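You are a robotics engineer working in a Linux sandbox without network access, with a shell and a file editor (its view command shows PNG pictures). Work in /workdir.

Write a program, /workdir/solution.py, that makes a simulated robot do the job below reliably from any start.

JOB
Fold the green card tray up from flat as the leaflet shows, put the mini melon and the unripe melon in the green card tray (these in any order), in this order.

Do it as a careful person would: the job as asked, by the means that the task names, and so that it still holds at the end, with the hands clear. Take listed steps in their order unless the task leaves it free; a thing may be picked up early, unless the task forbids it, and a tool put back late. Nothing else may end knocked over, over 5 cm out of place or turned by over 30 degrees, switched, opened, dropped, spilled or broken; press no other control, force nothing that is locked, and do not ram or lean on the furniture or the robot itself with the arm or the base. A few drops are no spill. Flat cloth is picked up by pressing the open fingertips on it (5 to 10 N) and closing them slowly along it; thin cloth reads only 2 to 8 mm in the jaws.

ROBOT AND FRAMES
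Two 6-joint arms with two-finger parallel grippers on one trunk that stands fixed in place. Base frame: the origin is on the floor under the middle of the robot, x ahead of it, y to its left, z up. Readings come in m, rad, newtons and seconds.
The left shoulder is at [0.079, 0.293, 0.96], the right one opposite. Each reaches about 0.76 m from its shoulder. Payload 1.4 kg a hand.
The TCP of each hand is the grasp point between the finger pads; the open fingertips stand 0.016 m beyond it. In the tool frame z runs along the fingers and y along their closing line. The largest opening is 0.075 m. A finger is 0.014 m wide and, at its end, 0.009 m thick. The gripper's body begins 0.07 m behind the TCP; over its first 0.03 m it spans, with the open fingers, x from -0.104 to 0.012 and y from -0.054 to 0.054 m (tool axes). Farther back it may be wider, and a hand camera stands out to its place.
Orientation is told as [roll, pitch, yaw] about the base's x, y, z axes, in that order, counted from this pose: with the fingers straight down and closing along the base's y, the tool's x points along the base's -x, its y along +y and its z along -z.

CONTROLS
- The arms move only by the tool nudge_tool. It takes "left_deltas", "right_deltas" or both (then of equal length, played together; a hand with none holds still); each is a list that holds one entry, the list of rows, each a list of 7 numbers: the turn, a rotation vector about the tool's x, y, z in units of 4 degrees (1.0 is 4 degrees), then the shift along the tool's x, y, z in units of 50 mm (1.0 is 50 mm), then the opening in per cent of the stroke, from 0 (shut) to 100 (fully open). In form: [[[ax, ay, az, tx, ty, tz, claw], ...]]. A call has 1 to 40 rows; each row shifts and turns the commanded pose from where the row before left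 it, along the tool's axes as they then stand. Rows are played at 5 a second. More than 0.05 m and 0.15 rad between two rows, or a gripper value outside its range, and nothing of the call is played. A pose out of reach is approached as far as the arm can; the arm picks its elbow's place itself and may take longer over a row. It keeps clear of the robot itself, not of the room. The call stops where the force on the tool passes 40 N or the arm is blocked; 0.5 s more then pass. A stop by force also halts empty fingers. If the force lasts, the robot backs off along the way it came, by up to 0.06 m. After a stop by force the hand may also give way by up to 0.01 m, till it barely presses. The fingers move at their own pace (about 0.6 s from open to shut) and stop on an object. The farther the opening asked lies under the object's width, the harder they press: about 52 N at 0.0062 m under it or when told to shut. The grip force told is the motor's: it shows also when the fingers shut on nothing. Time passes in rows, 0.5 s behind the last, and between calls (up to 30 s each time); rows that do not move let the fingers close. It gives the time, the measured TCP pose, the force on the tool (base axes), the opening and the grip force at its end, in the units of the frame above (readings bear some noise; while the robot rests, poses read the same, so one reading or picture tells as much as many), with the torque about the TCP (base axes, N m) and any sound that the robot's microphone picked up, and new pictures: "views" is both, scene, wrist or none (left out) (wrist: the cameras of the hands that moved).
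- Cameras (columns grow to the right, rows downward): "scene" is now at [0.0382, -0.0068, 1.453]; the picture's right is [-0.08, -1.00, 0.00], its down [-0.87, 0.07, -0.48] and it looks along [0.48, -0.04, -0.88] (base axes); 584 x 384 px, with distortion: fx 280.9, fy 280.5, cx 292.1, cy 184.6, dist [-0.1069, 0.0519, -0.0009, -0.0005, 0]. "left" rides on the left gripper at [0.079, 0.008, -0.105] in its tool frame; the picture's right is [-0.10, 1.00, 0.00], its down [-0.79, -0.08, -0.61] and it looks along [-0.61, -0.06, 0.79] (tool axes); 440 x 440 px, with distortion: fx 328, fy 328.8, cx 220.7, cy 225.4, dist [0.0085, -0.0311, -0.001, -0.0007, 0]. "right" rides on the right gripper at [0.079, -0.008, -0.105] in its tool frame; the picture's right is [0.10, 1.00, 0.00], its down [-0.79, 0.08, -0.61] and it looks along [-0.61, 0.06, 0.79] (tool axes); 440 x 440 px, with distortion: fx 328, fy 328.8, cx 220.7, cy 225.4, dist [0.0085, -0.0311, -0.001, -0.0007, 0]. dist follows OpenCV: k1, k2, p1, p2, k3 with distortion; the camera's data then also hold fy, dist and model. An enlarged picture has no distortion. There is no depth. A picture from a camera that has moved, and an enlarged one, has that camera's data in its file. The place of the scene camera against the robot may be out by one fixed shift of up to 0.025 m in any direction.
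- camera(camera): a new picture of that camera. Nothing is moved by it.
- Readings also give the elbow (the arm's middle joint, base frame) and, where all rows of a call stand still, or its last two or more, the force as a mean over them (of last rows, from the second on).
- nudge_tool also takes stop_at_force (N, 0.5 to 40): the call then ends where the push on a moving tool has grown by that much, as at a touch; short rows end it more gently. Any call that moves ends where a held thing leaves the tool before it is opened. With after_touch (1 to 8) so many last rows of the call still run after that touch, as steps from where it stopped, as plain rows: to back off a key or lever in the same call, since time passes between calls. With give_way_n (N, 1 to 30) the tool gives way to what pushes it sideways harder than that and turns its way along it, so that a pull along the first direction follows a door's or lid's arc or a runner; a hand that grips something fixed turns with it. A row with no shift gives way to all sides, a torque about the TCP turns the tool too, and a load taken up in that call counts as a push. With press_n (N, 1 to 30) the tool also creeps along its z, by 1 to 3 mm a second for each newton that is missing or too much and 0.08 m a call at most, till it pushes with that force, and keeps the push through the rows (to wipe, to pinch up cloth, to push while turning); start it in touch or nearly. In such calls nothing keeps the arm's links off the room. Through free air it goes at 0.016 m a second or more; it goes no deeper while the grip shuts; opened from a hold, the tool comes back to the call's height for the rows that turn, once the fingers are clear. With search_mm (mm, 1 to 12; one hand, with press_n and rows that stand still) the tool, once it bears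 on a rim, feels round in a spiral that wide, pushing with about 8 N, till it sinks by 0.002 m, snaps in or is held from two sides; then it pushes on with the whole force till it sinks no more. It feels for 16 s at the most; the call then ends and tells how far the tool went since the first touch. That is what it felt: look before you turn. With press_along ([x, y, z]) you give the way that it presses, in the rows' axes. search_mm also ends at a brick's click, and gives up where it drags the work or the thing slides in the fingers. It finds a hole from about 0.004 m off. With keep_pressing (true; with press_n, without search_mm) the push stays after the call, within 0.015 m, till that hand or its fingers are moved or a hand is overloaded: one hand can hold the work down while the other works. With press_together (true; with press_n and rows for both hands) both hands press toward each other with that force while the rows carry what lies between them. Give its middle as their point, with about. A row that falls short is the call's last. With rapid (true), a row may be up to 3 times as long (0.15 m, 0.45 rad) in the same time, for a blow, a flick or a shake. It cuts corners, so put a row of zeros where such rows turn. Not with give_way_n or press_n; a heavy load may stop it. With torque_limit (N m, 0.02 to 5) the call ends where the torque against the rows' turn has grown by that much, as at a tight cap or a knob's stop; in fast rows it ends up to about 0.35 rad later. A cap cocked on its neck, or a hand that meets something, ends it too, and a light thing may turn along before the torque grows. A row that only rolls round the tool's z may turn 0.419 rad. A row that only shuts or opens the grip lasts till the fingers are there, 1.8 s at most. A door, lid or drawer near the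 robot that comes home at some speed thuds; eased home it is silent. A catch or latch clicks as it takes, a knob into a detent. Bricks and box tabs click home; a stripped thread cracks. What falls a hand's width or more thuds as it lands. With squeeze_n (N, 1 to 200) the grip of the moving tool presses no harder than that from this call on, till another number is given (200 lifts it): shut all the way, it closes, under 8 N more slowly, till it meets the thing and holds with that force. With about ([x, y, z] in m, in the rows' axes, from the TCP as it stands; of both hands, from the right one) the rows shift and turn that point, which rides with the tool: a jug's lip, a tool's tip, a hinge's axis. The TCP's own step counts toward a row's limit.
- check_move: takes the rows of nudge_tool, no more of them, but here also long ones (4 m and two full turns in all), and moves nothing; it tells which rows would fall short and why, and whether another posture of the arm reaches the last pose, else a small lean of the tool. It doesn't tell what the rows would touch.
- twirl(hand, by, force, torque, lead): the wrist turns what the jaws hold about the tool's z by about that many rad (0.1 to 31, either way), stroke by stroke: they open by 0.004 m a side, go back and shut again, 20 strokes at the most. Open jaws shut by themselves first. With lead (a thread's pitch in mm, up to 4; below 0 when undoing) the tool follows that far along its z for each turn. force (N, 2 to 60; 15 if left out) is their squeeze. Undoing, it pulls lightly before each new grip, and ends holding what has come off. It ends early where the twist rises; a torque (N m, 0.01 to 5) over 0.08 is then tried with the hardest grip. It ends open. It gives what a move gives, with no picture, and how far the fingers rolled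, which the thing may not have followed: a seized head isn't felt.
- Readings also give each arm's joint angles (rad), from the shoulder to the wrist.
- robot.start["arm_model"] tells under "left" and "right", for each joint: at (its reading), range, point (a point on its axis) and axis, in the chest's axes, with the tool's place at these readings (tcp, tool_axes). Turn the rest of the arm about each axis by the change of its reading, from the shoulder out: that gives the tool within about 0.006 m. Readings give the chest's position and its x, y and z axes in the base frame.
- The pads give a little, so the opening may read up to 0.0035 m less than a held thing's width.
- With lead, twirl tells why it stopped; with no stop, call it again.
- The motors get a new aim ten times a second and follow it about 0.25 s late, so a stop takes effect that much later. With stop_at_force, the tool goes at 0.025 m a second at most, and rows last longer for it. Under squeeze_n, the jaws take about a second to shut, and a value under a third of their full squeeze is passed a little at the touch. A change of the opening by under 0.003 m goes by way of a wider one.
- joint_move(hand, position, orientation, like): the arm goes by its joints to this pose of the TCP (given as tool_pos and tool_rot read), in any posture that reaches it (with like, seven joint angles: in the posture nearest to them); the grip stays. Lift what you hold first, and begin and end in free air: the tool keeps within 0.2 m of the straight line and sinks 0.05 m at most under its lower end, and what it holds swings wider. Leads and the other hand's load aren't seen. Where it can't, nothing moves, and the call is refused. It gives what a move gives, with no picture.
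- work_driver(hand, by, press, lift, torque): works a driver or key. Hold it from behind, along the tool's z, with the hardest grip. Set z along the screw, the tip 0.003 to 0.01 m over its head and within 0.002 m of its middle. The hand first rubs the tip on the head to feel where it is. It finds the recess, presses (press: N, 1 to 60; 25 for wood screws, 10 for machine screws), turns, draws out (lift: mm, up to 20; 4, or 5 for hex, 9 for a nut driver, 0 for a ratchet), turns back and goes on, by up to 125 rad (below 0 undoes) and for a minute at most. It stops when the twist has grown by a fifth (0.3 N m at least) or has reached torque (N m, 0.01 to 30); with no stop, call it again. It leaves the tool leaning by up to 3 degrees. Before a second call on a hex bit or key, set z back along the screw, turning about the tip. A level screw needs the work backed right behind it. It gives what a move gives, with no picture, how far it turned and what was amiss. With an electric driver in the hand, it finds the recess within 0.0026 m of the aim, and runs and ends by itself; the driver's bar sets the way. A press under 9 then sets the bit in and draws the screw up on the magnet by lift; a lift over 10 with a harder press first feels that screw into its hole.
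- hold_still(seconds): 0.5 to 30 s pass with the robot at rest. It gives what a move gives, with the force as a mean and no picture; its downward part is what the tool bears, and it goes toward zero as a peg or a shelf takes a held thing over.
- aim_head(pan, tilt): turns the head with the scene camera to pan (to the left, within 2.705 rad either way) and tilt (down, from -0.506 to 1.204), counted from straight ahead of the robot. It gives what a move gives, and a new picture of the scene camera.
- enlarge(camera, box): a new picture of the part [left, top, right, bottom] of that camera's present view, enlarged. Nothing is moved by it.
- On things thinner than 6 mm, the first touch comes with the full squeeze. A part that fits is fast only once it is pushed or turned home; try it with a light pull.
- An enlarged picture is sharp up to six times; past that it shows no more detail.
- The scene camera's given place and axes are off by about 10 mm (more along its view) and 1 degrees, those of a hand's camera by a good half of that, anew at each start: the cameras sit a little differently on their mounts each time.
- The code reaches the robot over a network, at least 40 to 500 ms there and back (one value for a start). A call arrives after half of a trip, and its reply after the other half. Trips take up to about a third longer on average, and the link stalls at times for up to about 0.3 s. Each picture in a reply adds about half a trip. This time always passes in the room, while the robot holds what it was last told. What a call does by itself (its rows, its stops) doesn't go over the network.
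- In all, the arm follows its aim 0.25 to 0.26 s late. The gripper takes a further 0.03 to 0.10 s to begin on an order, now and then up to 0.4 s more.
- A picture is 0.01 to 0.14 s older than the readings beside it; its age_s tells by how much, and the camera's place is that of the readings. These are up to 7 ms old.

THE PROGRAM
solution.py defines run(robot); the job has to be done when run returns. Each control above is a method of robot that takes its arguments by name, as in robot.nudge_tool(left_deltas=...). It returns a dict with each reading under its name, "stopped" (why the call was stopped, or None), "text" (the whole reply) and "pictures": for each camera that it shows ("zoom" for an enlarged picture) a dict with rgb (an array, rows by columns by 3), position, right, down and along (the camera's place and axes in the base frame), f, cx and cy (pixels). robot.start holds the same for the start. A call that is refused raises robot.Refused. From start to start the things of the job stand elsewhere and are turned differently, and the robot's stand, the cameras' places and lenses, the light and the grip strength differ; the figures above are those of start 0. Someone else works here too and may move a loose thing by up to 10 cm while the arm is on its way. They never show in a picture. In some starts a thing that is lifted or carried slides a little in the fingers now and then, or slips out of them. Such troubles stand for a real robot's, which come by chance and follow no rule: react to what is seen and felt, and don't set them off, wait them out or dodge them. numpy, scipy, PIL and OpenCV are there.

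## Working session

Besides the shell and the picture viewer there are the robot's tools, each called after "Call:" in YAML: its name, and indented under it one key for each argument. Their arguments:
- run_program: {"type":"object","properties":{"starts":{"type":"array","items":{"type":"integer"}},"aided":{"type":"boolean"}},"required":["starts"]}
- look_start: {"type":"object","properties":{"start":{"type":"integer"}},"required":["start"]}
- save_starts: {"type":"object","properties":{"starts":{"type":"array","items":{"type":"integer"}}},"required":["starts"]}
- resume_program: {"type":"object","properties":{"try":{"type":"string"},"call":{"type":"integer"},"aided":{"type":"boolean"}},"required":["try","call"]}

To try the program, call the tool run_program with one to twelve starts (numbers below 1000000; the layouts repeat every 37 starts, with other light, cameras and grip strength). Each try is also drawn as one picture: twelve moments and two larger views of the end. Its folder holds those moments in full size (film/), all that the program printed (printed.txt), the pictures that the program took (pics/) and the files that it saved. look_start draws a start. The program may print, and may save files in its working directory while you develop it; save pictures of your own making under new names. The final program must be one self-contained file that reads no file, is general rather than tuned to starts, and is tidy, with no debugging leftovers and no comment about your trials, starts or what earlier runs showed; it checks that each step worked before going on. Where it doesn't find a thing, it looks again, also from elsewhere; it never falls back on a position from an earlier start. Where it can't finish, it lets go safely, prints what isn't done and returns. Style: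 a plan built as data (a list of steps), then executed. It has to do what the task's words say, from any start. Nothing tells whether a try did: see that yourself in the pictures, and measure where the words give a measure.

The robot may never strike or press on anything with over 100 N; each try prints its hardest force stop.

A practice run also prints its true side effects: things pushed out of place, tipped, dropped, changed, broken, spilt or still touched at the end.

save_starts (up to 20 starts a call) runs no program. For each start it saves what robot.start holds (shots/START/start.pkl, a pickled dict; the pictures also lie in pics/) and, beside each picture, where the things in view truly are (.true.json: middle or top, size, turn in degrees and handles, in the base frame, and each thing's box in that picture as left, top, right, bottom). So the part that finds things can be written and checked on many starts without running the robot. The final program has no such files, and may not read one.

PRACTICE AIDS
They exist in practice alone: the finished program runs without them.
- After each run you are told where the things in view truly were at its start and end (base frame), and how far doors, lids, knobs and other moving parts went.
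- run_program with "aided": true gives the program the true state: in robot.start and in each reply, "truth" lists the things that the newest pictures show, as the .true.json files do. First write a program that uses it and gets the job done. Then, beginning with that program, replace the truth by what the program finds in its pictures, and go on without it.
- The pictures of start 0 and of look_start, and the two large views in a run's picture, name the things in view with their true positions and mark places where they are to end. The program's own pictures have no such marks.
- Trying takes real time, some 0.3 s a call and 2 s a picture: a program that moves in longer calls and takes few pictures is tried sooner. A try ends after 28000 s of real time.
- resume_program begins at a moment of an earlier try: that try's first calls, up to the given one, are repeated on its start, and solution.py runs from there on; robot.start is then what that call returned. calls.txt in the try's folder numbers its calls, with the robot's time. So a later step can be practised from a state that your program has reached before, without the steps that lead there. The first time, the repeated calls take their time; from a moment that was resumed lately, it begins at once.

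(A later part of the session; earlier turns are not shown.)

```bash
cd /workdir && sed -n 1,330p src/d_plan.py
```

```text
# ------------------------------------------------------------------ strokes, and postures for them

DEPTH = 0.015  # how far a fingertip reaches past the edge of the card that it pushes
ARM_GAP = 0.04  # by the balls; any nearer and the robot holds its arms apart
SHOULDER_PLATE = np.array([[-0.2, -0.47, 0.79], [0.162, 0.47, 0.875]])
MELON_LONG, MELON_WIDE = 0.0395, 0.027  # half axes
REST_LONG, REST_WIDE, REST_TOP = 0.086, 0.05, 0.004  # half sides, and thickness
EAR_AIM, ROLLED, ROLLED_BEFORE = 158, 152, 88  # degrees
SPARE_WAYPOINTS, ROLL_FORCE = 4, 4
NO_SHIFT = [(np.zeros(3), 0)]
LEADING_ROLLS = [(90, 0), (120, 0.1), (150, 0.1), (180, 0), (210, 0.1), (240, 0.1), (270, 0)]


@dataclass
class Waypoint:
    """Where the shut fingertips meet the card, the way they lead, and their push on it."""
    point: np.ndarray
    lead: np.ndarray = field(default_factory=lambda: np.zeros(3))
    force: np.ndarray = field(default_factory=lambda: np.zeros(3))

    def pose(self, R):
        return touching(self.point, R, self.lead, 2 * FINGER_THICKNESS)


@dataclass
class Pinch(Waypoint):
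    """The same for one finger, while the other stands so far outward, to back a wall from outside."""
    span: float = 0.0

    def pose(self, R):
        finger, outward = touching(self.point, R, self.lead, FINGER_THICKNESS), -self.lead
        across = R[..., 1] * each(np.sign(R[..., 1] @ outward))
        pad = finger.tip + across * FINGER_THICKNESS / 2
        corner = FINGER_WIDTH / 2 * np.abs(R[..., 0] @ outward) + DEPTH * np.maximum(R[..., 2] @ outward, 0)
        opening = np.clip((self.span + corner - (pad - self.point) @ outward) / (across @ outward), 0, FULL_OPENING)
        return Pose(finger.p + across * each(FINGER_THICKNESS + opening) / 2, R, opening)


@dataclass
class Grip(Waypoint):
    """The jaws round a point that lies at offset in the tool's axes; what they hold has turned by spin since the stroke began."""
    opening: float = 0.0
    offset: tuple = (0.0, 0.0, 0.0)
    spin: float = 0.0

    def pose(self, R):
        R = turn(UP * self.spin) @ R
        return Pose(self.point - R @ self.offset, R, np.full(R.shape[:-2], self.opening))


@dataclass
class Grasp(Grip):
    """The same round a melon with this long axis. A lower finger passes close by it, to keep off the ground."""
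    axis: np.ndarray = None

    def pose(self, R):
        width = 2 * np.sqrt(MELON_WIDE ** 2 + (MELON_LONG ** 2 - MELON_WIDE ** 2) * (R[..., 1] @ self.axis) ** 2)
        bias = np.maximum((self.opening - width) / 2 - 0.008, 0) * np.clip(R[..., 2, 1] / 0.6, -1, 1)
        return Pose(super().pose(R).p + R[..., 1] * each(bias), R, np.maximum(self.opening, width))


@dataclass
class Stroke:
    """One push on a panel, and the ways to set the hand for it, each a list of (choice, cost).

    Shifts move the whole path; leans tilt the top of the hand outward and sideways; rolls turn its camera
    side from outward, in degrees. The hand keeps clear of the trays, but for the panels that it touches.
    The toll is a further cost, of the tool's axes; the slack is the reach that the arm should have to spare.
    """
    path: list
    outward: np.ndarray
    shifts: list
    back_leans: list
    side_leans: list
    rolls: list
    trays: list
    touches: tuple = ()
    margin: float = 0.002
    toll: Callable = lambda R: 0
    slack: float = 0.015

    def options(self):
        choices = list(product(self.shifts, self.back_leans, self.side_leans, self.rolls))
        shift, back, side, roll = (np.array([choice[k][0] for choice in choices]) for k in range(4))
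        along, roll = np.cross(UP, self.outward), each(np.radians(roll))
        R = axes(-UP - each(back) * self.outward - each(side) * along, self.outward * np.cos(roll) + along * np.sin(roll))
        return R, shift, np.array([sum(cost for _, cost in choice) for choice in choices], float) + self.toll(R)

    def tolled(self, more):
        return replace(self, toll=lambda R: self.toll(R) + more(R))

    def unlike(self, tried):
        """The stroke with a toll on the tool's axes with which it has gone wrong before."""
        return self.tolled(lambda R: sum(np.maximum(1.5 - 10 * squared_turn(R, old), 0) for old in tried))

    def room_for(self, balls):
        """The least gap of each hand to the card that it should not touch."""
        return np.min([np.ones(balls.shape[:-2]),
                       *(tray.room_for(balls[..., :HAND_END, :], ("floor", *self.touches)).min(-1) for tray in self.trays)], 0)


@dataclass
class Posture:
    """An arm's way to do a stroke: the tool's axes, and the shift of the path."""
    arm: str
    R: np.ndarray
    shift: np.ndarray
    path: list

    def shifted(self, by):
        return replace(self, shift=self.shift + by)

    def pose(self, index):
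        return self.path[index].pose(self.R).shifted(self.shift)

    def ends(self):
        return [self.pose(0), self.pose(-1)]

    def aims(self):
        return [pushing(self.arm, self.pose(index), way.force) for index, way in enumerate(self.path)]


def both_ways(*choices):
    return sorted({(s * value, cost) for value, cost in choices for s in SIDES})


def along_hinge(outward, *choices):
    return [(np.cross(UP, outward) * place, cost) for place, cost in both_ways(*choices)]


def hold_down(tray, spots, toward, trays):
    """The holding hand presses on the floor, best pointing a little toward the other hand's push."""
    return Stroke([Waypoint(tray.at(0, 0, CARD))], -toward, [(tray.way(u, v), cost) for u, v, cost in spots],
                  [(0.22, 0), (0.1, 0.5), (-0.05, 1.2)], both_ways((0, 0), (0.15, 0.3)),
                  [(roll, 0) for roll in range(0, 360, 30)], trays, margin=0.016)


def wall_hold(tray, side, trays):
    spots = [(u, -v * side, 8 * v) for u in (-0.085, -0.045, 0.0, 0.045, 0.085) for v in (0.0, 0.013, 0.026)]
    return hold_down(tray, spots, tray.way(0, side), trays)


def fold_hold(tray, side, trays):
    """The fingers' slanted side is kept out of the way of the wall as it comes over."""
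    return wall_hold(tray, side, trays).tolled(lambda R: 9 * np.maximum(R[..., 0] @ tray.way(0, -side) - 0.52, 0))


def end_hold(tray, end, trays):
    """The hand may lean far out of the other's way, and come nearer to the other end once that is closed."""
    hold = hold_down(tray, [(-end * u, 0, 60 * u * u) for u in (0, 0.04, 0.08)], tray.way(end, 0), trays)
    return replace(hold, back_leans=[*hold.back_leans, (0.33, 1.6)], margin=0.011 if tray.closed(-end) else hold.margin)


def floor_drag(tray, goal):
    """The fingertips on the floor draw the flat tray along. The soft wrist trails and the card slips, so they are sent farther."""
    start, end = tray.at(0, 0, CARD), goal.at(0, 0, CARD)
    path = [Waypoint(point) for point in (*np.linspace(start, end, 4), end + 0.1 * (end - start) + 0.032 * unit(end - start))]
    return Stroke(path, unit(end - start), [(tray.way(u, 0), abs(u) * 4) for u in (-0.08, -0.04, 0, 0.04, 0.08)],
                  [(0, 0.1), (0.14, 0), (0.27, 0.4), (-0.12, 0.7)], both_ways((0, 0), (0.14, 0.2), (0.27, 0.6)),
                  [(roll, 0) for roll in range(0, 360, 45)], [])


def swing_angle(tray):
    return np.clip(PLACE_FOR_WALLS.yaw - tray.yaw, 0, np.radians(32))


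def swung(tray, share=1.0):
    """The blank, turned aslant about a spot toward its right end."""
    turned = tray.shifted((0, 0), share * swing_angle(tray))
    return turned.shifted(tray.way(0.06, 0) - turned.way(0.06, 0))


def pin_hold(tray, trays):
    return hold_down(tray, [(u, 0, 8 * u) for u in (0, 0.04, 0.08)], tray.way(0, -1), trays)


def blank_swing(tray):
    """The fingertips push on the edge of the lifted far wall's left ear, and so turn the pinned blank."""
    start = -EAR_HINGE - 0.018, HALF_WIDTH + (WALL - 0.002) * np.cos(tray.angles["wall", 1]), 0.004
    places = [swung(tray, share) for share in np.linspace(0, 1, 9)]
    path = [Waypoint(place.at(*start), place.way(0, -1), place.way(0, -3)) for place in places]
    return Stroke(path, places[4].way(0, 1), NO_SHIFT, [(0.1, 0), (-0.05, 0.1), (-0.18, 0.5)], both_ways((0, 0), (0.2, 0.1), (0.4, 0.5)),
                  [(90, 0), (180, 0), (270, 0)], [])


def wall_carry(tray, goal, side):
    """The jaws on a standing wall slide and turn the tray; they lean inward, which leaves the crease as it is."""
    path = [Grip(tray.toward(goal, t).at(0, side * HALF_WIDTH, WALL - 0.006), spin=t * (goal.yaw - tray.yaw), opening=0.04)
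            for t in np.linspace(0, 1, 9)]
    return Stroke(path, tray.way(0, side), NO_SHIFT, [(-0.08, 0), (-0.16, 0.4)], both_ways((0, 0), (0.2, 0.1), (0.4, 0.4)),
                  [(90, 0), (270, 0)], [])


def edge_lift(tray, crease, inland):
    """The first lift of a flat panel. The fingertips press level on its cut edge, about as hard as would buckle it,
    so that little friction is needed to carry the edge up. They need either table under them or none near."""
    kind, side = crease
    if kind == "wall":
        outward, hinge, reach, presses, top = tray.way(0, side), tray.at(0, side * HALF_WIDTH), WALL, [12, 12.5, 12, 9], 50
        shifts, touches, care = along_hinge(outward, (0, 0), (0.025, 0), (0.05, 0), (0.08, 0)), (crease,), 1
    else:
        outward, hinge, reach, presses, top = tray.way(side, 0), tray.at(side * HALF_LENGTH, 0), OUTER + STRIP + INNER, [9, 5, 4, 4], 47
        shifts, touches, care = along_hinge(outward, (0, 0)), (("inner", side), ("outer", side)), 0.2
    shifts = [(shift, care * np.interp(inland(hinge + reach * outward + shift), [-0.04, -0.02, 0.01, 0.02, 0.035], [2, 3, 3, 0.8, 0]))
              for shift, _ in shifts]
    path = [Waypoint(hinge + reach * outward * np.cos(a) + UP * (reach * np.sin(a) - np.interp(a, [0.3, 1.0], [0, 0.008])), -outward,
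                     UP * np.interp(a, [0, 0.15], [0, 1.5]) - outward * np.interp(a, [0, 0.35, 0.6, 1.0], presses))
            for a in np.radians(np.linspace(0, top, 13))]
    return Stroke(path, outward, shifts, [(-0.1, 0), (-0.2, 0.8)], both_ways((0, 0), (0.13, 0.2), (0.26, 0.6)),
                  [(90, 0), (270, 0)], [tray], touches)


def wall_fold(tray, side):
    """A long wall is pushed up and on over, nearly onto the floor; the last waypoints are to spare."""
    outward, hinge, first, path = tray.way(0, side), tray.at(0, side * HALF_WIDTH), tray.angles["wall", side], []
    for a in (*np.linspace(first, np.radians(148), 20), *np.radians(148 + 4 * np.arange(1, SPARE_WAYPOINTS + 1))):
        if a < np.pi / 2:
            out, height = WALL * np.cos(a) + CARD / 2 * np.sin(a), max(0.002, WALL * np.sin(a) - np.interp(a, [1.1, 1.5], [0.018, DEPTH]))
        else:
            out, height = (WALL - DEPTH) * np.cos(a) + CARD / 2 * np.sin(a), (WALL - DEPTH) * np.sin(a) + CARD / 2 * (1 - np.cos(a))
        edgewise, across = np.interp(a, [0.6, 1.2], [7, 0]), np.interp(a - first, [0, 0.3], [0, 1]) * np.interp(a, [1.2, 1.9], [7, 9.5])
        force = UP * (across * np.cos(a) - edgewise * np.sin(a)) - outward * (edgewise * np.cos(a) + across * np.sin(a))
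        path.append(Waypoint(hinge + outward * out + UP * height, -outward, force))
    return Stroke(path, outward, along_hinge(outward, (0, 0), (0.035, 0), (0.07, 0), (0.1, 0.2)),
                  [(0.24, 0), (0.1, 0), (-0.05, 0.2), (-0.18, 0.6)], both_ways((0, 0), (0.2, 0.1), (0.4, 0.5)),
                  [(roll, cost + 0.5 * (120 < roll < 240)) for roll, cost in LEADING_ROLLS],
                  [tray, *(tray.folded({("wall", side): np.radians(angle)}) for angle in (90, 112, 132, 150))],
                  (("wall", side), ("ear", -1, side), ("ear", 1, side)),
                  toll=lambda R: 16 * np.maximum(overhang(R, -outward) - 0.03, 0) ** 2)


def half_fold(tray, side):
    """The same only as far as upright, from where the wall springs half way back."""
    stroke = wall_fold(tray, side)
    return replace(stroke, path=stroke.path[:12], trays=stroke.trays[:2])


def ear_turn(tray, end, side):
    """An ear is taken nearly onto its long wall; one that was there before and sprang back too far is taken farther.
    The push begins low and far out, or the wall would tip and dig the ear into the flap."""
    crease, path = ("ear", end, side), []
    first = tray.degrees(*crease)
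    last = EAR_AIM if first < 45 else min(EAR_AIM + (85 - first) / KEPT_SHARE, 168)
    for angle in np.linspace(first, last, int(abs(last - first) / 8) + 3):
        radius, height = (np.interp(angle, [20, 90], values) for values in ([0.05, 0.04], [0.032, 0.047]))
        hinge, away, rising, _ = tray.folded({crease: np.radians(angle)}).panels()[crease]
        lead = unit(np.cross(UP, away)) * -end * side
        path.append(Waypoint(hinge + away * radius + rising * height - lead * CARD / 2, lead, lead * np.interp(angle - first, [0, 23], [0, 3])))
    return Stroke(path, tray.way(end, 0), NO_SHIFT, both_ways((0, 0), (0.17, 0.1), (0.34, 0.4)),
                  [(0, 0), (end * side * 0.17, 0.3), (end * side * 0.34, 1.0)],
                  [(180 - end * side * twist, abs(twist - 10) / 40) for twist in (-30, -15, 0, 15, 30, 45)], [tray], (crease, ("wall", side)))


def wall_nudge(tray, side):
    """A long wall that has sagged is pushed upright, till its ears touch the floor."""
    outward, hinge = tray.way(0, side), tray.at(0, side * HALF_WIDTH, CARD / 2)
    path = [Waypoint(hinge + (WALL - DEPTH) * UP * np.sin(a) + outward * (WALL * np.cos(a) + CARD / 2), -outward, -outward * push)
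            for a, push in np.linspace((tray.angles["wall", side], 0), (np.radians(95), 3), 5)]
    return Stroke(path, outward, along_hinge(outward, (0.03, 0), (0.065, 0), (0.1, 0)), both_ways((0, 0), (0.17, 0.1), (0.34, 0.4)),
                  both_ways((0, 0), (0.2, 0.1), (0.4, 0.5)), LEADING_ROLLS, [tray, tray.folded({("wall", side): np.radians(92)})],
                  (("wall", side), ("ear", -1, side), ("ear", 1, side)))


def flap_raise(tray, end):
    """An end flap is pushed up by its free edge until the outer wall stands against the ears."""
    outward, hinge, path = tray.way(end, 0), tray.at(end * HALF_LENGTH, 0), []
    first = np.array([tray.angles["outer", end], tray.angles["inner", end]])
    last = np.array([np.radians(92), max(first[1], np.radians(35))])
    for t in np.linspace(0, 1, 20):
        outer, inner = first + t * (last - first)
        start, rising, _, _ = tray.folded({("outer", end): outer, ("inner", end): inner}).panels()["inner", end]
        edge = start + INNER * rising
        out, height = (edge - hinge) @ outward, edge[2] - TABLE - 0.017
        if rising @ outward < 0:
            out -= 0.017 * (rising @ outward) / rising[2]
        path.append(Waypoint(hinge + outward * (out + CARD / 2) + UP * max(height, 0.0), -outward,
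                             outward * -np.interp(t, [0, 0.15, 0.6], [2, 4.5, 2.5])))
    return Stroke(path, outward, NO_SHIFT, [(0.2, 0), (0.08, 0), (-0.05, 0.2), (-0.18, 0.7)],
                  both_ways((0, 0), (0.2, 0.1), (0.4, 0.5)), LEADING_ROLLS,
                  [tray, tray.folded({("outer", end): last[0], ("inner", end): last[1]})],
                  (("outer", end), ("strip", end), ("inner", end)), toll=lambda R: 6 * np.maximum(overhang(R, -outward) - 0.03, 0) ** 2)


def roll_path(tray, end):
    """With open jaws: one finger rolls the inner wall over the ears and most of the way down, the other backs the outer wall."""
    outward, hinge, path = tray.way(end, 0), tray.at(end * HALF_LENGTH, 0), []
    first = tray.angles["outer", end], tray.angles["inner", end]
    standing = np.radians(92), max(first[1], np.radians(35))
    for outer, inner in np.vstack([np.linspace(first, standing, 8, endpoint=False), np.linspace(standing, np.radians([90, ROLLED]), 21)]):
        start, rising, _, _ = tray.folded({("outer", end): outer, ("inner", end): inner}).panels()["inner", end]
        slope = outer + inner
        face = outward * np.sin(slope) - UP * np.cos(slope)
        point = start + rising * INNER + face * CARD / 2 - (UP if slope < np.pi / 2 else rising) * 0.016
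        if slope > np.pi:
            point = point - outward * FINGER_THICKNESS - rising * np.interp(np.degrees(slope), [200, 242], [FINGER_THICKNESS, -0.003])
        span = (hinge - point) @ outward + CARD / 2 + np.interp(slope, np.radians([120, 192, 215]), [0.1, 0.04, 0])
        path.append(Pinch(point, -outward, -face * np.interp(slope, [sum(first), 2.0, 3.3, 3.8], [0, 3, 5, 0]), span))
    return path


def straddle_path(tray, end):
    """For a flap that has been rolled before: the jaws come down astride it, the outer finger stands it up,
    and the inner one draws the free edge down by friction."""
    outward, hinge = tray.way(end, 0), tray.at(end * HALF_LENGTH, 0)
    first_outer, first_inner = tray.angles["outer", end], tray.angles["inner", end]

    def extent(outer, inner):
        """How far outward the top of the outer wall and the free edge are, and how high that edge."""
        start, rising, _, _ = tray.folded({("outer", end): outer, ("inner", end): inner}).panels()["inner", end]
        edge = start + rising * INNER - hinge
        return OUTER * np.cos(outer) + CARD / 2, edge @ outward - CARD / 2, edge[2]

    def jaws(outside, inside, height):
        return Grip(hinge + outward * (outside + inside) / 2 + UP * (height + FINGERTIP[2]), opening=outside - inside)

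    top, edge, _ = extent(first_outer, first_inner)
    opening, edge_height = min(top - edge + 0.028, FULL_OPENING), extent(np.pi / 2, first_inner)[2]
    heights = [np.clip(edge_height - 0.013, 0.024, OUTER * np.sin(outer) - 0.009) for outer in (first_outer, np.pi / 2)]
    path = [jaws((top + edge + opening) / 2, (top + edge - opening) / 2, heights[0])]
    for outer, height in np.linspace((first_outer, heights[0]), (np.radians(92), heights[1]), 6)[1:]:
        top, edge, _ = extent(outer, first_inner)
        path.append(jaws(top, max(top - opening, edge - 0.01), height))
    for inner in np.arange(first_inner, np.radians(ROLLED - 8), 0.09):
        top, edge, height = extent(np.pi / 2, inner)
        path += [jaws(top, edge + 0.005, max(height - edge_height + heights[1], 0.012))] * (1 + 2 * (inner == first_inner))
    return path + [jaws(CARD / 2, -0.028, 0.024)] * 2


def flap_roll(tray, end, inland):
    """The end needs table under it, to bear the push on its tabs."""
```

```bash
cd /workdir && sed -n 420,432p src/f_steps.py; sed -n 330,538p src/d_plan.py
```

```text
            self.tray = step.after(self.tray)
            rig.move(arm, posture.shifted(lead * max(beyond - 0.002, 0)).aims())
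            self.note("lifted", arm)
        here = Pose(rig.pose(arm).p, posture.R)
        self.pried.update(step.result)
        self.withdraw(step, arm, [here.shifted(UP * 0.004), here.shifted(UP * 0.012 - lead * 0.036)])
        if not on_table and not step.done(self):
            places = (self.tray.shifted(lead * by) for by in (0.035, -0.03))
            if goal := next(filter(self.may_stand, places), None):
                self.drag(goal)

    def swing(self, step):
        if self.may_stand(step.after(self.tray)):
    """The end needs table under it, to bear the push on its tabs."""
    afresh = tray.degrees("inner", end) < ROLLED_BEFORE
    unsupported = np.interp(inland(tray.at(end * HALF_LENGTH, 0)), [0.01, 0.04], [3, 0])
    return Stroke((roll_path if afresh else straddle_path)(tray, end), tray.way(end, 0), [(np.zeros(3), unsupported)],
                  [(0, 0), (-0.08, 0.6), (0.08, 0.6), (0.16, 1.6)], both_ways((0, 0), (0.17, 0.1), (0.34, 0.5)),
                  [(90, 0), (270, 0)], [tray.folded({("outer", end): np.pi / 2, ("inner", end): np.pi})],
                  (("outer", end), ("strip", end), ("inner", end), ("ear", end, -1), ("ear", end, 1)))


def outward_from(arm, point):
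    return unit((point - ARM_BASE[arm]) * [1, 1, 0])


def melon_grasp(melon, arm, short, back):
    """The jaws close across a melon. As far as the reach requires, the hand leans, stops short, and grips back toward the near end."""
    axis, outward = heading(melon.yaw), outward_from(arm, melon.centre)
    point = melon.centre + UP * 0.002 - axis * np.sign(axis @ outward) * back
    path = [Grasp(point, opening=opening, offset=(0, 0, short + more), axis=axis)
            for more, opening in (*((more, FULL_OPENING) for more in (0.1, 0.055, 0.028, 0)), (0, 0))]
    return Stroke(path, outward, [(np.zeros(3), (short / 0.011) ** 2 + (back / 0.016) ** 2)],
                  [(-np.tan(tilt), tilt ** 2) for tilt in np.radians([0, 12, 22, 30, 36, 41, 45, 48, 51, 54, 57, 60])],
                  both_ways((0, 0), (0.25, 0.1), (0.5, 0.4)), [(roll, 0) for roll in range(0, 360, 12)], [],
                  toll=lambda R: (R[..., 1] @ axis / 0.4) ** 2 + (R[..., 2, 1] / 0.6) ** 2, slack=0.0005)


def melon_roll(melon, arm, way, over):
    """After a look with open jaws, the shut fingers reach so far over a melon, press lightly and roll it this way;
    they stop before the tips are past its top."""
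    outward = outward_from(arm, melon.centre)
    lengthwise = abs(outward @ way)
    start = melon.centre + UP * MELON_WIDE + outward * (over - 0.012 * (1 - lengthwise)) - way * (0.027 - 0.021 * lengthwise)
    end = start + way * (0.058 + (2 * over - 0.03) * lengthwise)
    path = [Grip(start + UP * 0.033, opening=FULL_OPENING, offset=(0, 0, 0.076)), Waypoint(start + UP * 0.018), Waypoint(start),
            *(Waypoint(point, force=-UP * ROLL_FORCE) for point in (start, start, end, end))]
    return Stroke(path, outward, [(np.zeros(3), 100 * (0.02 - over))],
                  [(-np.tan(tilt), abs(tilt - 1.1)) for tilt in np.radians(np.arange(48, 77, 4))],
                  both_ways((0, 0), (0.5, 0.2)), [(roll, 0) for roll in (70, 90, 110, 250, 270, 290)], [], slack=0.002)


def melon_lay(tray, held, spin, others):
    """A held melon is laid about level and turned by spin, clear of the walls and the others, and best near an end."""
    melon = Melon(tray.at(0, 0, CARD + MELON_WIDE + 0.003), tray.yaw + spin)
    path = [Grip(melon.centre, opening=held.width + 0.014, offset=held.offset + [0, 0, more]) for more in (0.05, 0)]
    spots = []
    for u, v in product(np.linspace(-0.075, 0.075, 9), (-0.02, 0, 0.02)):
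        balls = melon.shifted(tray.way(u, v)).balls()
        room = np.min([tray.room_for(balls, ["floor"]), *(other.room_for(balls) for other in others)])
        spots.append((tray.way(u, v), 100 * max(0.018 - room, 0) + 20 * (room < 0.003) + 25 * max(0.055 - abs(u), 0) * (not others)))
    leans = [(-np.tan(held.pitch + tilt), toll) for tilt, toll in both_ways((0, 0), (0.2, 0.2), (0.4, 0.7), (0.6, 1.5), (0.85, 2.8))
             if abs(held.pitch + tilt) < 1.2]
    return Stroke(path, heading(melon.yaw), spots, leans, both_ways((0, 0), (0.2, 0.3)), [(0, 0)], [tray], margin=0.008, slack=0.008)


@dataclass
class Held:
    """A melon in the jaws: where its middle is in the tool's axes, and the pitch of its long axis from the tool's x toward z."""
    name: str
    arm: str
    width: float
    offset: np.ndarray
    pitch: float


@dataclass
class Leaflet:
    """The leaflet, leaning back from the middle of its foot; give is taken off the margin that is kept from it."""
    foot: np.ndarray
    back: np.ndarray
    give: float = 0.0

    def room_for(self, balls):
        d = balls[..., :3] - self.foot
        behind, beside, height = d @ self.back, np.abs(d @ np.cross(UP, self.back)) - 0.21, d[..., 2]
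        before = np.maximum.reduce([height * 0.588 - behind * 0.809, height - 0.265, behind - 0.2, -behind])
        return np.where(np.minimum(before, beside) > 0, np.hypot(before, beside), np.maximum(before, beside)) - balls[..., 3] + self.give


@dataclass
class Melon:
    """A melon's middle, and the direction of its long axis."""
    centre: np.ndarray
    yaw: float

    def balls(self, count=3):
        along = np.linspace(-1, 1, count)
        radii = MELON_WIDE - 0.0015 * along ** 2
        return np.column_stack([self.centre + each(along * (MELON_LONG - radii[0])) * heading(self.yaw), radii])

    def shifted(self, by):
        return replace(self, centre=self.centre + by)

    def beyond_reach(self):
        """How much too far it is for a sure grip; one that points at the arm may be farther."""
        return min(length((self.centre - ARM_BASE[arm])[:2]) - 0.675 - 0.045 * (outward_from(arm, self.centre) @ heading(self.yaw)) ** 2
                   for arm in ARMS)

    def room_for(self, balls):
        return np.min([length(balls[..., :3] - own[:3]) - own[3] for own in self.balls()], 0) - balls[..., 3]


class Rest(Place):
    """The loose plate on which the melons lie, each between two low rails."""

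    @classmethod
    def under(cls, first, second):
        middle, apart = (first.centre + second.centre) / 2, first.centre - second.centre
        return cls(*middle[:2], np.arctan2(apart[1], apart[0])) if length(apart) < 0.13 else None

    def room_for(self, balls):
        gaps = np.abs(self.local(balls[..., :3])) - [REST_LONG, REST_WIDE, REST_TOP]
        return np.where(gaps[..., 2] > 0, gaps.max(-1), gaps[..., :2].max(-1)) - balls[..., 3]

    def bears(self, melon):
        return (np.abs(self.local(melon.centre)[:2]) < [REST_LONG, REST_WIDE]).all()


@dataclass
class Ground:
    """What a melon lies on, for fingertips that may just graze it."""
    height: float

    def room_for(self, balls):
        return 2 * (balls[..., 2] - balls[..., 3] - self.height)


def room_by_plate(points):
    return length(points - np.clip(points, *SHOULDER_PLATE))


def catches(tray):
    """Whether raised card is so near the robot that it may catch under its shoulder plate."""
    return room_by_plate(tray.corners()).min() < 0.018


def room_in_scene(balls, obstacles):
    """The least gap of an arm to the table, the robot's shoulder plate and the things that stand about."""
    body, hand = balls[..., FINGERS_END:, :], balls[..., :HAND_END + 6, :]
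    plate = room_by_plate(hand[..., :3]) - hand[..., 3] - 0.015
    gaps = [body[..., 2] - body[..., 3] - TABLE, plate, *(thing.room_for(balls) for thing in obstacles)]
    return np.min([gap.min(-1) for gap in gaps], 0)


class Postures:
    """All the ways in which an arm can do a stroke, the cheapest first; tight spots add to the cost."""

    def __init__(self, arm, stroke, obstacles):
        R, shift, cost = stroke.options()
        self.arm, self.path = arm, stroke.path
        self.keys = [self.path[i] for i in np.unique(np.linspace(0, len(self.path) - 1, 5).round().astype(int))]
        poses = [key.pose(R).shifted(shift) for key in self.keys]
        q = np.stack([joints_for(arm, pose) for pose in poses], 1)
        aims = np.stack([pushing_joints(arm, pose, key.force) for pose, key in zip(poses, self.keys)], 1)
        above = np.stack([joints_for(arm, poses[i].shifted(UP * up - self.keys[i].lead * 0.015))
                          for i, up in ((-1, 0.04), (0, 0.04), (0, 0.085))], 1)
        above[:, 2] = np.where(np.isnan(above[:, 2]).any(1)[:, None], above[:, 1], above[:, 2])
        before = joints_for(arm, poses[0].shifted(-self.keys[0].lead * 0.012))[:, None]
        room = joint_room(np.hstack([q, aims, before, above[:, :2]])).min(1)
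        openings = np.stack([pose.opening for pose in poses + poses[:1] * 2], 1)
        cost += np.interp(spare_reach(np.hstack([q, before])).min(1) / stroke.slack, [0.15, 0.6, 1.3], [3, 0.8, 0])
        R, shift, cost, q, aims, openings, room = (values[room > 0.03]
                                                   for values in (R, shift, cost, q, np.hstack([aims, above[:, 1:]]), openings, room))
        balls = arm_balls(arm, q, openings[:, :-2])
        clear, card = room_in_scene(balls, obstacles).min(1), stroke.room_for(balls).min(1)
        cost += 4 * np.maximum(0.25 - room, 0) + 50 * np.maximum(0.03 - clear, 0) + 100 * np.maximum(stroke.margin - card, 0)
        order = [i for i in np.argsort(cost) if clear[i] > 0.008 and card[i] > stroke.margin - 0.006]
        self.R, self.shift, self.cost = R[order], shift[order], cost[order]
        self.balls = arm_balls(arm, aims[order], openings[order])

    def __len__(self):
        return len(self.cost)

    def __getitem__(self, i):
        return Posture(self.arm, self.R[i], self.shift[i], self.path)

    def best_beside(self, spots, balls, costs, gap=ARM_GAP):
        """The best of these postures beside any of some arms that hold the tray at spots, as (cost, hold, posture).
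        Twisting the tray about the spot costs, and so does crowding: the two balls that come nearest in the best pair
        so far are tried on all pairs, till the best one has no nearer balls."""
        twist = np.max([np.abs(np.cross(key.point + self.shift - spots[:, None], key.force)[..., 2]) for key in self.keys], 0)
        costs, own = each(costs) + self.cost + 3 * twist ** 2, self.balls.reshape(len(self), -1, 4)
        spare = np.full(costs.shape, 0.014)
        while (spare > 0).any():
            totals = np.where(spare > 0, costs + 30 * (0.014 - spare), np.inf)
            hold, posture = np.unravel_index(totals.argmin(), totals.shape)
            gaps = ball_gaps(balls[hold], own[posture]) - gap
            if gaps.min() > spare[hold, posture] - 1e-4:
                return totals[hold, posture], hold, posture
            theirs, ours = np.unravel_index(gaps.argmin(), gaps.shape)
            spare = np.minimum(spare, ball_gaps(balls[:, theirs], own[:, ours]) - gap)
        return np.inf, None, None


def plan_hold(holding, stroke, obstacles):
    """The cost of the best way for one arm to hold the tray while the other does a stroke, and that hold."""
    best = np.inf, None
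    for arm in ARMS:
        if (postures := Postures(arm, stroke, obstacles)) and postures.cost[0] < best[0] and (holds := Postures(OTHER[arm], holding, obstacles)):
            cost, index, _ = postures.best_beside(holds.path[0].point + holds.shift, holds.balls[:, 0], holds.cost)
            if cost < best[0]:
                best = cost, holds[index]
    return best


def plan_alone(choices, obstacles):
    """The cost of the best of some (arm, stroke) choices, for an arm that works alone, and its posture."""
    options = [postures for arm, stroke in choices if (postures := Postures(arm, stroke, obstacles))]
    return min(((postures.cost[0], postures[0]) for postures in options), key=lambda option: option[0], default=(np.inf, None))
```

```bash
cd /workdir && sed -n 225,530p src/e_see.py; cat runs/062_start327/printed.txt; ls runs/062_start327/pics | tail -80 | tr '\n' ' '
```

```text
        finger = labels == np.bincount(labels[-1], labels[-1] > 0).argmax()
        top = finger.any(1).argmax()
        if not (0 < top < 130 and 7 < finger[top + 12].sum() < 34):
            return np.zeros(3)
        seen.append([column - 85 + np.nonzero(finger[top:top + 3])[1].mean(), row - 70 + top - 0.5])
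    rays = unit(view.rays(np.array(seen)))
    across = np.eye(3) - rays[:, :, None] * rays[:, None, :]
    position = np.linalg.solve(across.sum(0), (across @ each(tips)).sum(0))[:, 0]
    return (position - view.position) @ pose.R


def best_placing(points, weights, maps, guess, spread):
    """Where on the table (x, y, yaw) a set of weighted points gathers most from the (view, map) pairs, and how much."""
    best, step = np.array(guess, float), np.array([0.02, 0.02, 0.12])
    for counts in (np.ceil(spread / step), (3, 3, 3), (3, 3, 3)):
        xs, ys, yaws = (middle + size * np.arange(-count, count + 1) for middle, size, count in zip(best, step, counts))
        shifts = np.array([(x, y, TABLE) for x, y in product(xs, ys)])
        scores = np.array([sum(sample(image, view.project(shifts[:, None] + points @ turn(UP * yaw).T)[0]) @ weights
                               for view, image in maps) for yaw in yaws])
        yaw, shift = np.unravel_index(scores.argmax(), scores.shape)
        best, step = np.array([*shifts[shift, :2], yaws[yaw]]), step / 3
    return best, scores.max()


def locate_tray(tray, views, spread):
    """The tray's rough place, from its green against the table all round it."""
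    frames = Card.frames(Tray(0, 0, 0, tray.angles))
    grid = np.array([(u, v, TABLE) for u in np.arange(-0.3, 0.31, 0.02) for v in np.arange(-0.18, 0.19, 0.02)])
    covered = MODEL.cast(frames, UP * 100, grid - UP * 100)[0] >= 0
    far = length(grid[:, None] - grid[covered]).min(1)
    points, weights = grid[far < 0.045] - UP * TABLE, np.where(covered, 1.0, -0.6)[far < 0.045]
    place, _ = best_placing(points, weights, [(view, view.card_map()) for view in views], (tray.x, tray.y, tray.yaw), spread)
    return Tray(*place, tray.angles)


def first_error(tray, view, spread):
    """The level shift and turn of a view's camera that bring the tray roughly to where the picture shows it."""
    shown = locate_tray(tray, [view], spread)
    spin = UP * (tray.yaw - shown.yaw)
    return np.array([*tray.at(0, 0) + turn(spin) @ (view.pivot - shown.at(0, 0)) - view.pivot, *spin])


def scan_creases(tray, creases, views):
    """The angles of a crease, or of a flap's two, that the views bear out best by borders and by green area;
    where they tell nothing, the angles stay."""
    kind, end = creases[0][:2]
    panels = {"wall": [creases[0], ("ear", -1, end), ("ear", 1, end)], "ear": creases}.get(kind, [("outer", end), ("strip", end), ("inner", end)])
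    others, hidden = [name for name in MODEL.names if name not in panels], [("ear", end, side) for side in SIDES if kind == "outer"]
    gains = [view.card_map() * (1 - view.outline(tray, others)) / np.float32(AREA_OF_A_POINT * view.project(tray.at(0, 0, WALL))[1] ** 2)
             for view in views]
    now = np.array([tray.angles[crease] for crease in creases])

    def merit(angles):
        folded = tray.folded(dict(zip(creases, angles)))
        borne, due = agreement(folded, views, panels + hidden, 0.003)
        area = sum(np.vdot(gain, view.outline(folded, panels)) for gain, view in zip(gains, views))
        return borne - 0.4 * due + area - 3 * np.abs(angles - now).mean()

    ranges = [PENNED_EAR] if kind == "ear" and tray.degrees("outer", end) > 24 else [CREASE_RANGES[crease[0]] for crease in creases]
    options = np.radians([*product(*(np.arange(*span) for span in ranges)), *[(90, 180)] * (kind == "outer")])
    return tray.folded(dict(zip(creases, max([now, *options], key=merit))))


def scan_all(tray, creases, views):
    for crease in CREASES:
        if crease in creases and crease[0] != "inner":
            tray = scan_creases(tray, [crease, ("inner", crease[1])] if crease[0] == "outer" else [crease], views)
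    return tray


@dataclass
class Sighting:
    """The tray, the views as they were fitted to it, and for each its error and the length of border that it bears out and that it should."""
    tray: Tray
    views: list
    errors: np.ndarray
    borne: np.ndarray
    due: np.ndarray

    @property
    def share(self):
        return self.borne.sum() / max(self.due.sum(), 40)

    @property
    def merit(self):
        return (self.borne - 0.4 * self.due).sum()

    @property
    def sure(self):
        return self.share > 0.7 and (self.borne > 0.55 * self.due - 8).all()

    def surprise(self, tray, worked):
        """How much merit it takes to believe that creases which were not worked have changed so from this tray's."""
        return 10 * sum(abs(self.tray.angles[crease] - tray.angles[crease]) for crease in CREASES if crease not in worked)


def fit_tray(tray, creases, views, errors):
    """Fits the tray to the views, beginning with these errors of theirs; the creases named may be anywhere in their range."""
    def fit(start, free, errors, reaches=(0.018, 0.014, 0.01, 0.007, 0.005)):
        doubt = np.array([0.015, 0.015, 0.08] + [0.2 if crease in free else 0.03 for crease in CREASES])
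        fitted, found = refine(start, doubt, views, errors, reaches)
        moved = [view.moved(error) for view, error in zip(views, found)]
        return Sighting(fitted, moved, found, *np.transpose([agreement(fitted, [view]) for view in moved]))

    seen = max((fit(tray, free, errors) for free in {(), tuple(creases)}), key=lambda seen: seen.merit)
    for _ in range(3):
        scanned = scan_all(seen.tray, creases, seen.views)
        if np.abs(scanned.numbers() - seen.tray.numbers()).max() < 0.1:
            break
        seen = fit(replace(tray, angles=scanned.angles), creases, errors)
    return fit(seen.tray, creases, seen.errors, (0.006, 0.004, 0.003))


def find_leaflet(views):
    """The leaflet: paper and green drawings, with neither just beside or below them."""
    grid = np.array(list(product(np.arange(-0.255, 0.26, 0.03), np.arange(-0.045, 0.33, 0.03))))
    inside = (np.abs(grid[:, 0]) < 0.21) & (grid[:, 1] > 0)
    points = np.column_stack([np.where(grid[:, 1] > 0, 0.588, 1) * grid[:, 1], grid[:, 0], 0.809 * np.maximum(grid[:, 1], 0)])
    maps = []
    for view in views:
        greenness, warmth, brightness = np.moveaxis(view.ratios, -1, 0)
        table = (greenness < 0) & (warmth > 1.5 * WARM)
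        paper = (warmth < WARM / 2) & (brightness > np.median(brightness[table]) - 0.1)
        drawn = cv2.dilate(np.uint8((greenness > GREEN) & (cv2.blur(np.float32(paper), (31, 31)) > 0.15)), np.ones((5, 5))) > 0
        maps.append((view, np.float32(np.where(drawn, 1.5, 0.5 * paper * ~view.robot - table))))
    (x, y, yaw), _ = best_placing(points, np.where(inside, 1.0, -1.0), maps, (0.55, 0.1, 0), (0.35, 0.55, 1.6))
    return Leaflet(np.array([x, y, TABLE]), heading(yaw))


def find_table(views, tray):
    """The outline of the table top as far as it is known: all between the patches that most views show in its warm colour,
    and what lies under the flat tray behind the straight front edge."""
    grid, votes = np.stack(np.meshgrid(np.arange(0.05, 0.9, 0.005), np.arange(-0.5, 0.6, 0.005), [TABLE]), -1)[:, :, 0], 0
    for view in views:
        pixels = view.project(grid)[0]
        warmth, shown = sample(view.ratios[..., 1], pixels), sample(np.float32(~view.robot), pixels) > 0.99
        usual = np.median(np.append(warmth[shown & (warmth > 1.5 * WARM)], 2 * WARM))
        votes = votes + shown * np.sign(0.3 * usual - np.abs(warmth - usual))
    seen = np.vstack([grid[cv2.morphologyEx(np.uint8(votes > 1), cv2.MORPH_OPEN, np.ones((5, 5))) > 0], tray.at(0, 0)])
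    inward = max(heading(np.radians(np.arange(-60, 61, 2))),
                 key=lambda way: ((seen @ way < (seen @ way).min() + 0.012) & (seen[:, 0] > 0.27)).sum())
    card = MODEL.place(MODEL.frames(tray), slice(None))[0]
    return cv2.convexHull(np.float32([*seen, *card[card @ inward > (seen @ inward).min()]])[:, :2].copy())


def fruit_map(view):
    greenness, warmth, _ = np.moveaxis(view.ratios, -1, 0)
    return cv2.morphologyEx(np.float32(greenness + warmth > 0.75), cv2.MORPH_OPEN, np.ones((3, 3)))


def unripe_map(view, fruit):
    """The part of the fruit that is the unripe melon: all that its green patches span, for its stripes and ends are yellow."""
    size = 2 * int(0.15 * np.sqrt(fruit.sum())) + 1
    green = (cv2.blur((view.ratios[..., 0] + 0.08) * fruit, (size, size)) > 0) & (fruit > 0)
    count, blobs = cv2.connectedComponents(np.uint8(fruit))
    spanned = np.zeros(fruit.shape, np.uint8)
    for blob in (blobs == label for label in range(1, count)):
        if green[blob].mean() > 0.08:
            hull = cv2.fillConvexPoly(np.zeros_like(spanned), cv2.convexHull(cv2.findNonZero(np.uint8(green & blob))), 1)
            spanned |= blob if hull[blob].mean() > 0.8 else hull
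    return spanned > 0


def find_melons(view):
    """The melons that a view shows, by name, each with the share of its outline that is seen."""
    fruit = fruit_map(view)
    green = unripe_map(view, fruit)
    blind = np.pad(view.robot[6:-6, 6:-6], 6, constant_values=True)
    found = {}
    for name, kind, glow in zip(MELONS, (~green, green), (0.0, -1.2)):
        outlines, _ = cv2.findContours(np.uint8(kind & (fruit > 0)), cv2.RETR_EXTERNAL, cv2.CHAIN_APPROX_NONE)
        hidden = blind | (cv2.dilate(fruit * ~kind, np.ones((5, 5))) > 0)
        rims = [outline[~hidden[outline[:, 0, 1], outline[:, 0, 0]], 0] for outline in sorted(outlines, key=cv2.contourArea)[-3:]]
        sights = [fit_melon(view, rim, glow) for rim in rims if len(rim) > 16]
        if sights := [(melon, share) for melon, share in sights
                      if share > 0.45 and (np.abs(melon.centre - [0.55, 0, MELON_HEIGHT]) < [0.5, 0.7, 0.045]).all()]:
            found[name] = max(sights, key=lambda sight: sight[1] * view.project(sight[0].centre)[1])
    return found


def fit_melon(view, rim, glow):
    """The lying melon whose outline runs through the rim's pixels; by its colour it looks about glow pixels larger than it is."""
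    middle, radius = cv2.minEnclosingCircle(np.float32(rim))
    distance = 0.034 * view.f / radius
    rays = unit(view.rays(rim[::len(rim) // 100 + 1].astype(float)))
    height_doubt = 0.002 + np.hypot(view.doubt[2], view.doubt[3] * distance)

    def misfits(x):
        balls = Melon(x[:3], x[3]).balls(9)
        return (length(np.cross(balls[:, :3] - view.position, rays[:, None])) - balls[:, 3]).min(1) * view.f / distance - x[4]

    def costs(x):
        noise = 0.5 + 0.001 * view.f / distance
        robust = np.arctan(misfits(x) / noise) * np.sqrt(40 / len(rays))
        return [*robust, (x[2] - MELON_HEIGHT) / height_doubt, (x[4] - glow) / np.hypot(0.6, 0.025 * radius)]

    centre = view.position + unit(view.rays(np.array(middle))) * distance
    best = min((least_squares(costs, [*centre, yaw, glow], x_scale=[0.01, 0.01, 0.01, 0.5, 1], max_nfev=30) for yaw in (0, 1, 2)),
               key=lambda fit: fit.cost)
    scale = view.project(best.x[:3])[1]
    return Melon(best.x[:3], best.x[3]), (np.abs(misfits(best.x)) < 1 + 0.002 * scale).mean() * min(len(rim) / (6 * MELON_WIDE * scale), 1)


class Play:
    """How far a hand truly is from its readings (shift and turn), learnt as if its joints and its base were each a little off."""
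    scatter = np.repeat([0.003, 0.014], 3)

    def __init__(self, arm):
        self.arm, self.knowledge, self.evidence = arm, np.diag(np.repeat([0.01, 0.04, 0.007], 3) ** -2.0), np.zeros(9)

    def slopes(self, q):
        pose, points, directions = chain(self.arm, q)
        return np.hstack([np.hstack([np.cross(directions, pose.p - points), directions]).T, np.eye(6, 3)])

    def error(self, q):
        return self.slopes(q) @ np.linalg.solve(self.knowledge, self.evidence)

    def doubt(self, q):
        return np.hypot(self.scatter, np.sqrt(np.diag(self.slopes(q) @ np.linalg.solve(self.knowledge, self.slopes(q).T))))

    def learn(self, q, error):
        weighted = self.slopes(q).T / self.scatter ** 2
        self.knowledge, self.evidence = self.knowledge + weighted @ self.slopes(q), self.evidence + weighted @ error


class Eyes:
    """The cameras, and what has been learnt of their errors."""

    def __init__(self, rig):
        self.rig, pictures = rig, rig.robot.start["pictures"]
        self.casts = {camera: colour_cast(picture) for camera, picture in pictures.items()}
        self.mounts, self.plays = dict.fromkeys(ARMS, np.zeros(3)), {arm: Play(arm) for arm in ARMS}
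        self.scene_error, self.scene_doubt = np.zeros(6), np.full(6, 0.02)
        self.whole_scene = View.of(pictures["scene"], self.casts["scene"], self.scene_doubt)

    def scene(self, around=None):
        """The scene camera's view, enlarged round some points if they are given."""
        if around is None:
            picture = self.rig.call("camera", camera="scene")["pictures"]["scene"]
        else:
            pixels, scale = self.whole_scene.moved(self.scene_error).project(around)
            margin, size = 0.04 * scale.max(), np.array(self.whole_scene.ratios.shape[1::-1])
            box = [*np.clip(pixels.min(0) - margin, 0, size - 60), *np.clip(pixels.max(0) + margin, 60, size)]
            picture = self.rig.call("enlarge", camera="scene", box=[int(side) for side in box])["pictures"]["zoom"]
        return View.of(picture, self.casts["scene"], self.scene_doubt).moved(self.scene_error).with_robot(self.rig.all_balls())

    def hand(self, arm):
        """A hand's view, whose errors count about the TCP."""
        picture, play = self.rig.call("camera", camera=arm)["pictures"][arm], self.plays[arm]
        pose, q = self.rig.pose(arm), self.rig.joints(arm)
        view = View.of(picture, self.casts[arm], play.doubt(q))
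        view = replace(view, position=view.position + pose.R @ self.mounts[arm], pivot=pose.p, joints=q)
        return view.with_robot(self.rig.all_balls()).moved(play.error(q))

    def hand_error(self, arm):
        """How far a hand truly is from where it reads."""
        return self.plays[arm].error(self.rig.joints(arm))[:3]

    def learn_mount(self, arm, views, poses):
        """Learns how a hand's camera sits from its first views, taken with open jaws at these poses; gives them, set right."""
        self.mounts[arm] = mount_error(views, poses[-1])
        return [replace(view, position=view.position + pose.R @ self.mounts[arm]) for view, pose in zip(views, poses)]

    def learn_play(self, arms, seen):
        for arm, view, borne, due in zip(arms, seen.views[1:], seen.borne[1:], seen.due[1:]):
            if borne > 0.75 * max(due, 70):
                self.plays[arm].learn(view.joints, view.error)

    def calibrate(self, arms, hands):
        """Finds the flat tray, if it can, and learns from these hands' views of it how far the scene camera is off."""
        tray = locate_tray(PLACE_FOR_ENDS, [self.scene(), *hands], (0.3, 0.4, np.pi / 2))
        views = [self.scene(tray.corners()), *hands]
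        seen = fit_tray(tray, (), views, [first_error(tray, view, (0.06, 0.06, 0.12)) for view in views])
        if seen.share < 0.5:
            return None
        self.scene_error, self.scene_doubt = seen.views[0].error, np.repeat([0.001, 0.002], 3)
        self.learn_play(arms, seen)
        return seen

    def sight(self, tray, arms, creases, search, twice):
        """Looks at the tray with the scene camera and these hands; if it isn't there, or if told so, all round that place.
        If that is not enough, every crease that may have changed is doubted, and last the place along the tray's length,
        where one cross edge is easily taken for another."""
        def likeliest(*sightings):
            return max(sightings, key=lambda seen: seen.merit - seen.surprise(tray, creases))

        hands = [self.hand(arm) for arm in arms]
        views, still = [self.scene(tray.corners()), *hands], [np.zeros(6)] * (len(arms) + 1)
        seen = fit_tray(tray, creases, views, still)
        if search or twice or not seen.sure:
            guess = locate_tray(tray, [self.scene(), *hands], (0.14, 0.14, 0.7))
            if guess.distance_to(tray) > 0.03:
                views = [self.scene(guess.corners()), *hands]
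            seen = max(seen, fit_tray(guess, creases, views, still), key=lambda seen: seen.merit)
            if twice or not seen.sure:
                starts = [guess, replace(seen.tray, angles=tray.angles)]
                doubted = [fit_tray(start, [*creases, *tray.loose_creases()], views,
                                    [still[0], *(first_error(start, view, (0.02, 0.02, 0.1)) for view in hands)]) for start in starts]
                seen = likeliest(seen, *doubted)
        if not seen.sure:
            starts = [scan_all(tray.shifted(tray.way(u, 0)), creases, views) for u in (-0.014, 0, 0.014)]
            seen = likeliest(seen, *(fit_tray(start, creases, views, still) for start in starts))
        self.learn_play(arms, seen)
        return seen


Stopped: could not turn in the near ear of the right end. Not done: close the right end; close the left end; bring the tray within reach; put the melons in the tray; the last look.
350_right.json 350_right.png 351_zoom.json 351_zoom.png 358_right.json 358_right.png 359_zoom.json 359_zoom.png 362_right.json 362_right.png 363_zoom.json 363_zoom.png 364_scene.json 364_scene.png 366_right.json 366_right.png 367_zoom.json 367_zoom.png 374_right.json 374_right.png 375_zoom.json 375_zoom.png 377_right.json 377_right.png 378_zoom.json 378_zoom.png 386_right.json 386_right.png 387_zoom.json 387_zoom.png 389_right.json 389_right.png 390_zoom.json 390_zoom.png 391_scene.json 391_scene.png 393_right.json 393_right.png 394_zoom.json 394_zoom.png 401_right.json 401_right.png 402_zoom.json 402_zoom.png 404_right.json 404_right.png 405_zoom.json 405_zoom.png 413_right.json 413_right.png 414_zoom.json 414_zoom.png 416_right.json 416_right.png 417_zoom.json 417_zoom.png 418_scene.json 418_scene.png 420_right.json 420_right.png 421_zoom.json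 421_zoom.png 428_right.json 428_right.png 429_zoom.json 429_zoom.png 431_right.json 431_right.png 432_zoom.json 432_zoom.png 439_right.json 439_right.png 441_zoom.json 441_zoom.png 443_right.json 443_right.png 444_zoom.json 444_zoom.png 445_scene.json 445_scene.png 
```

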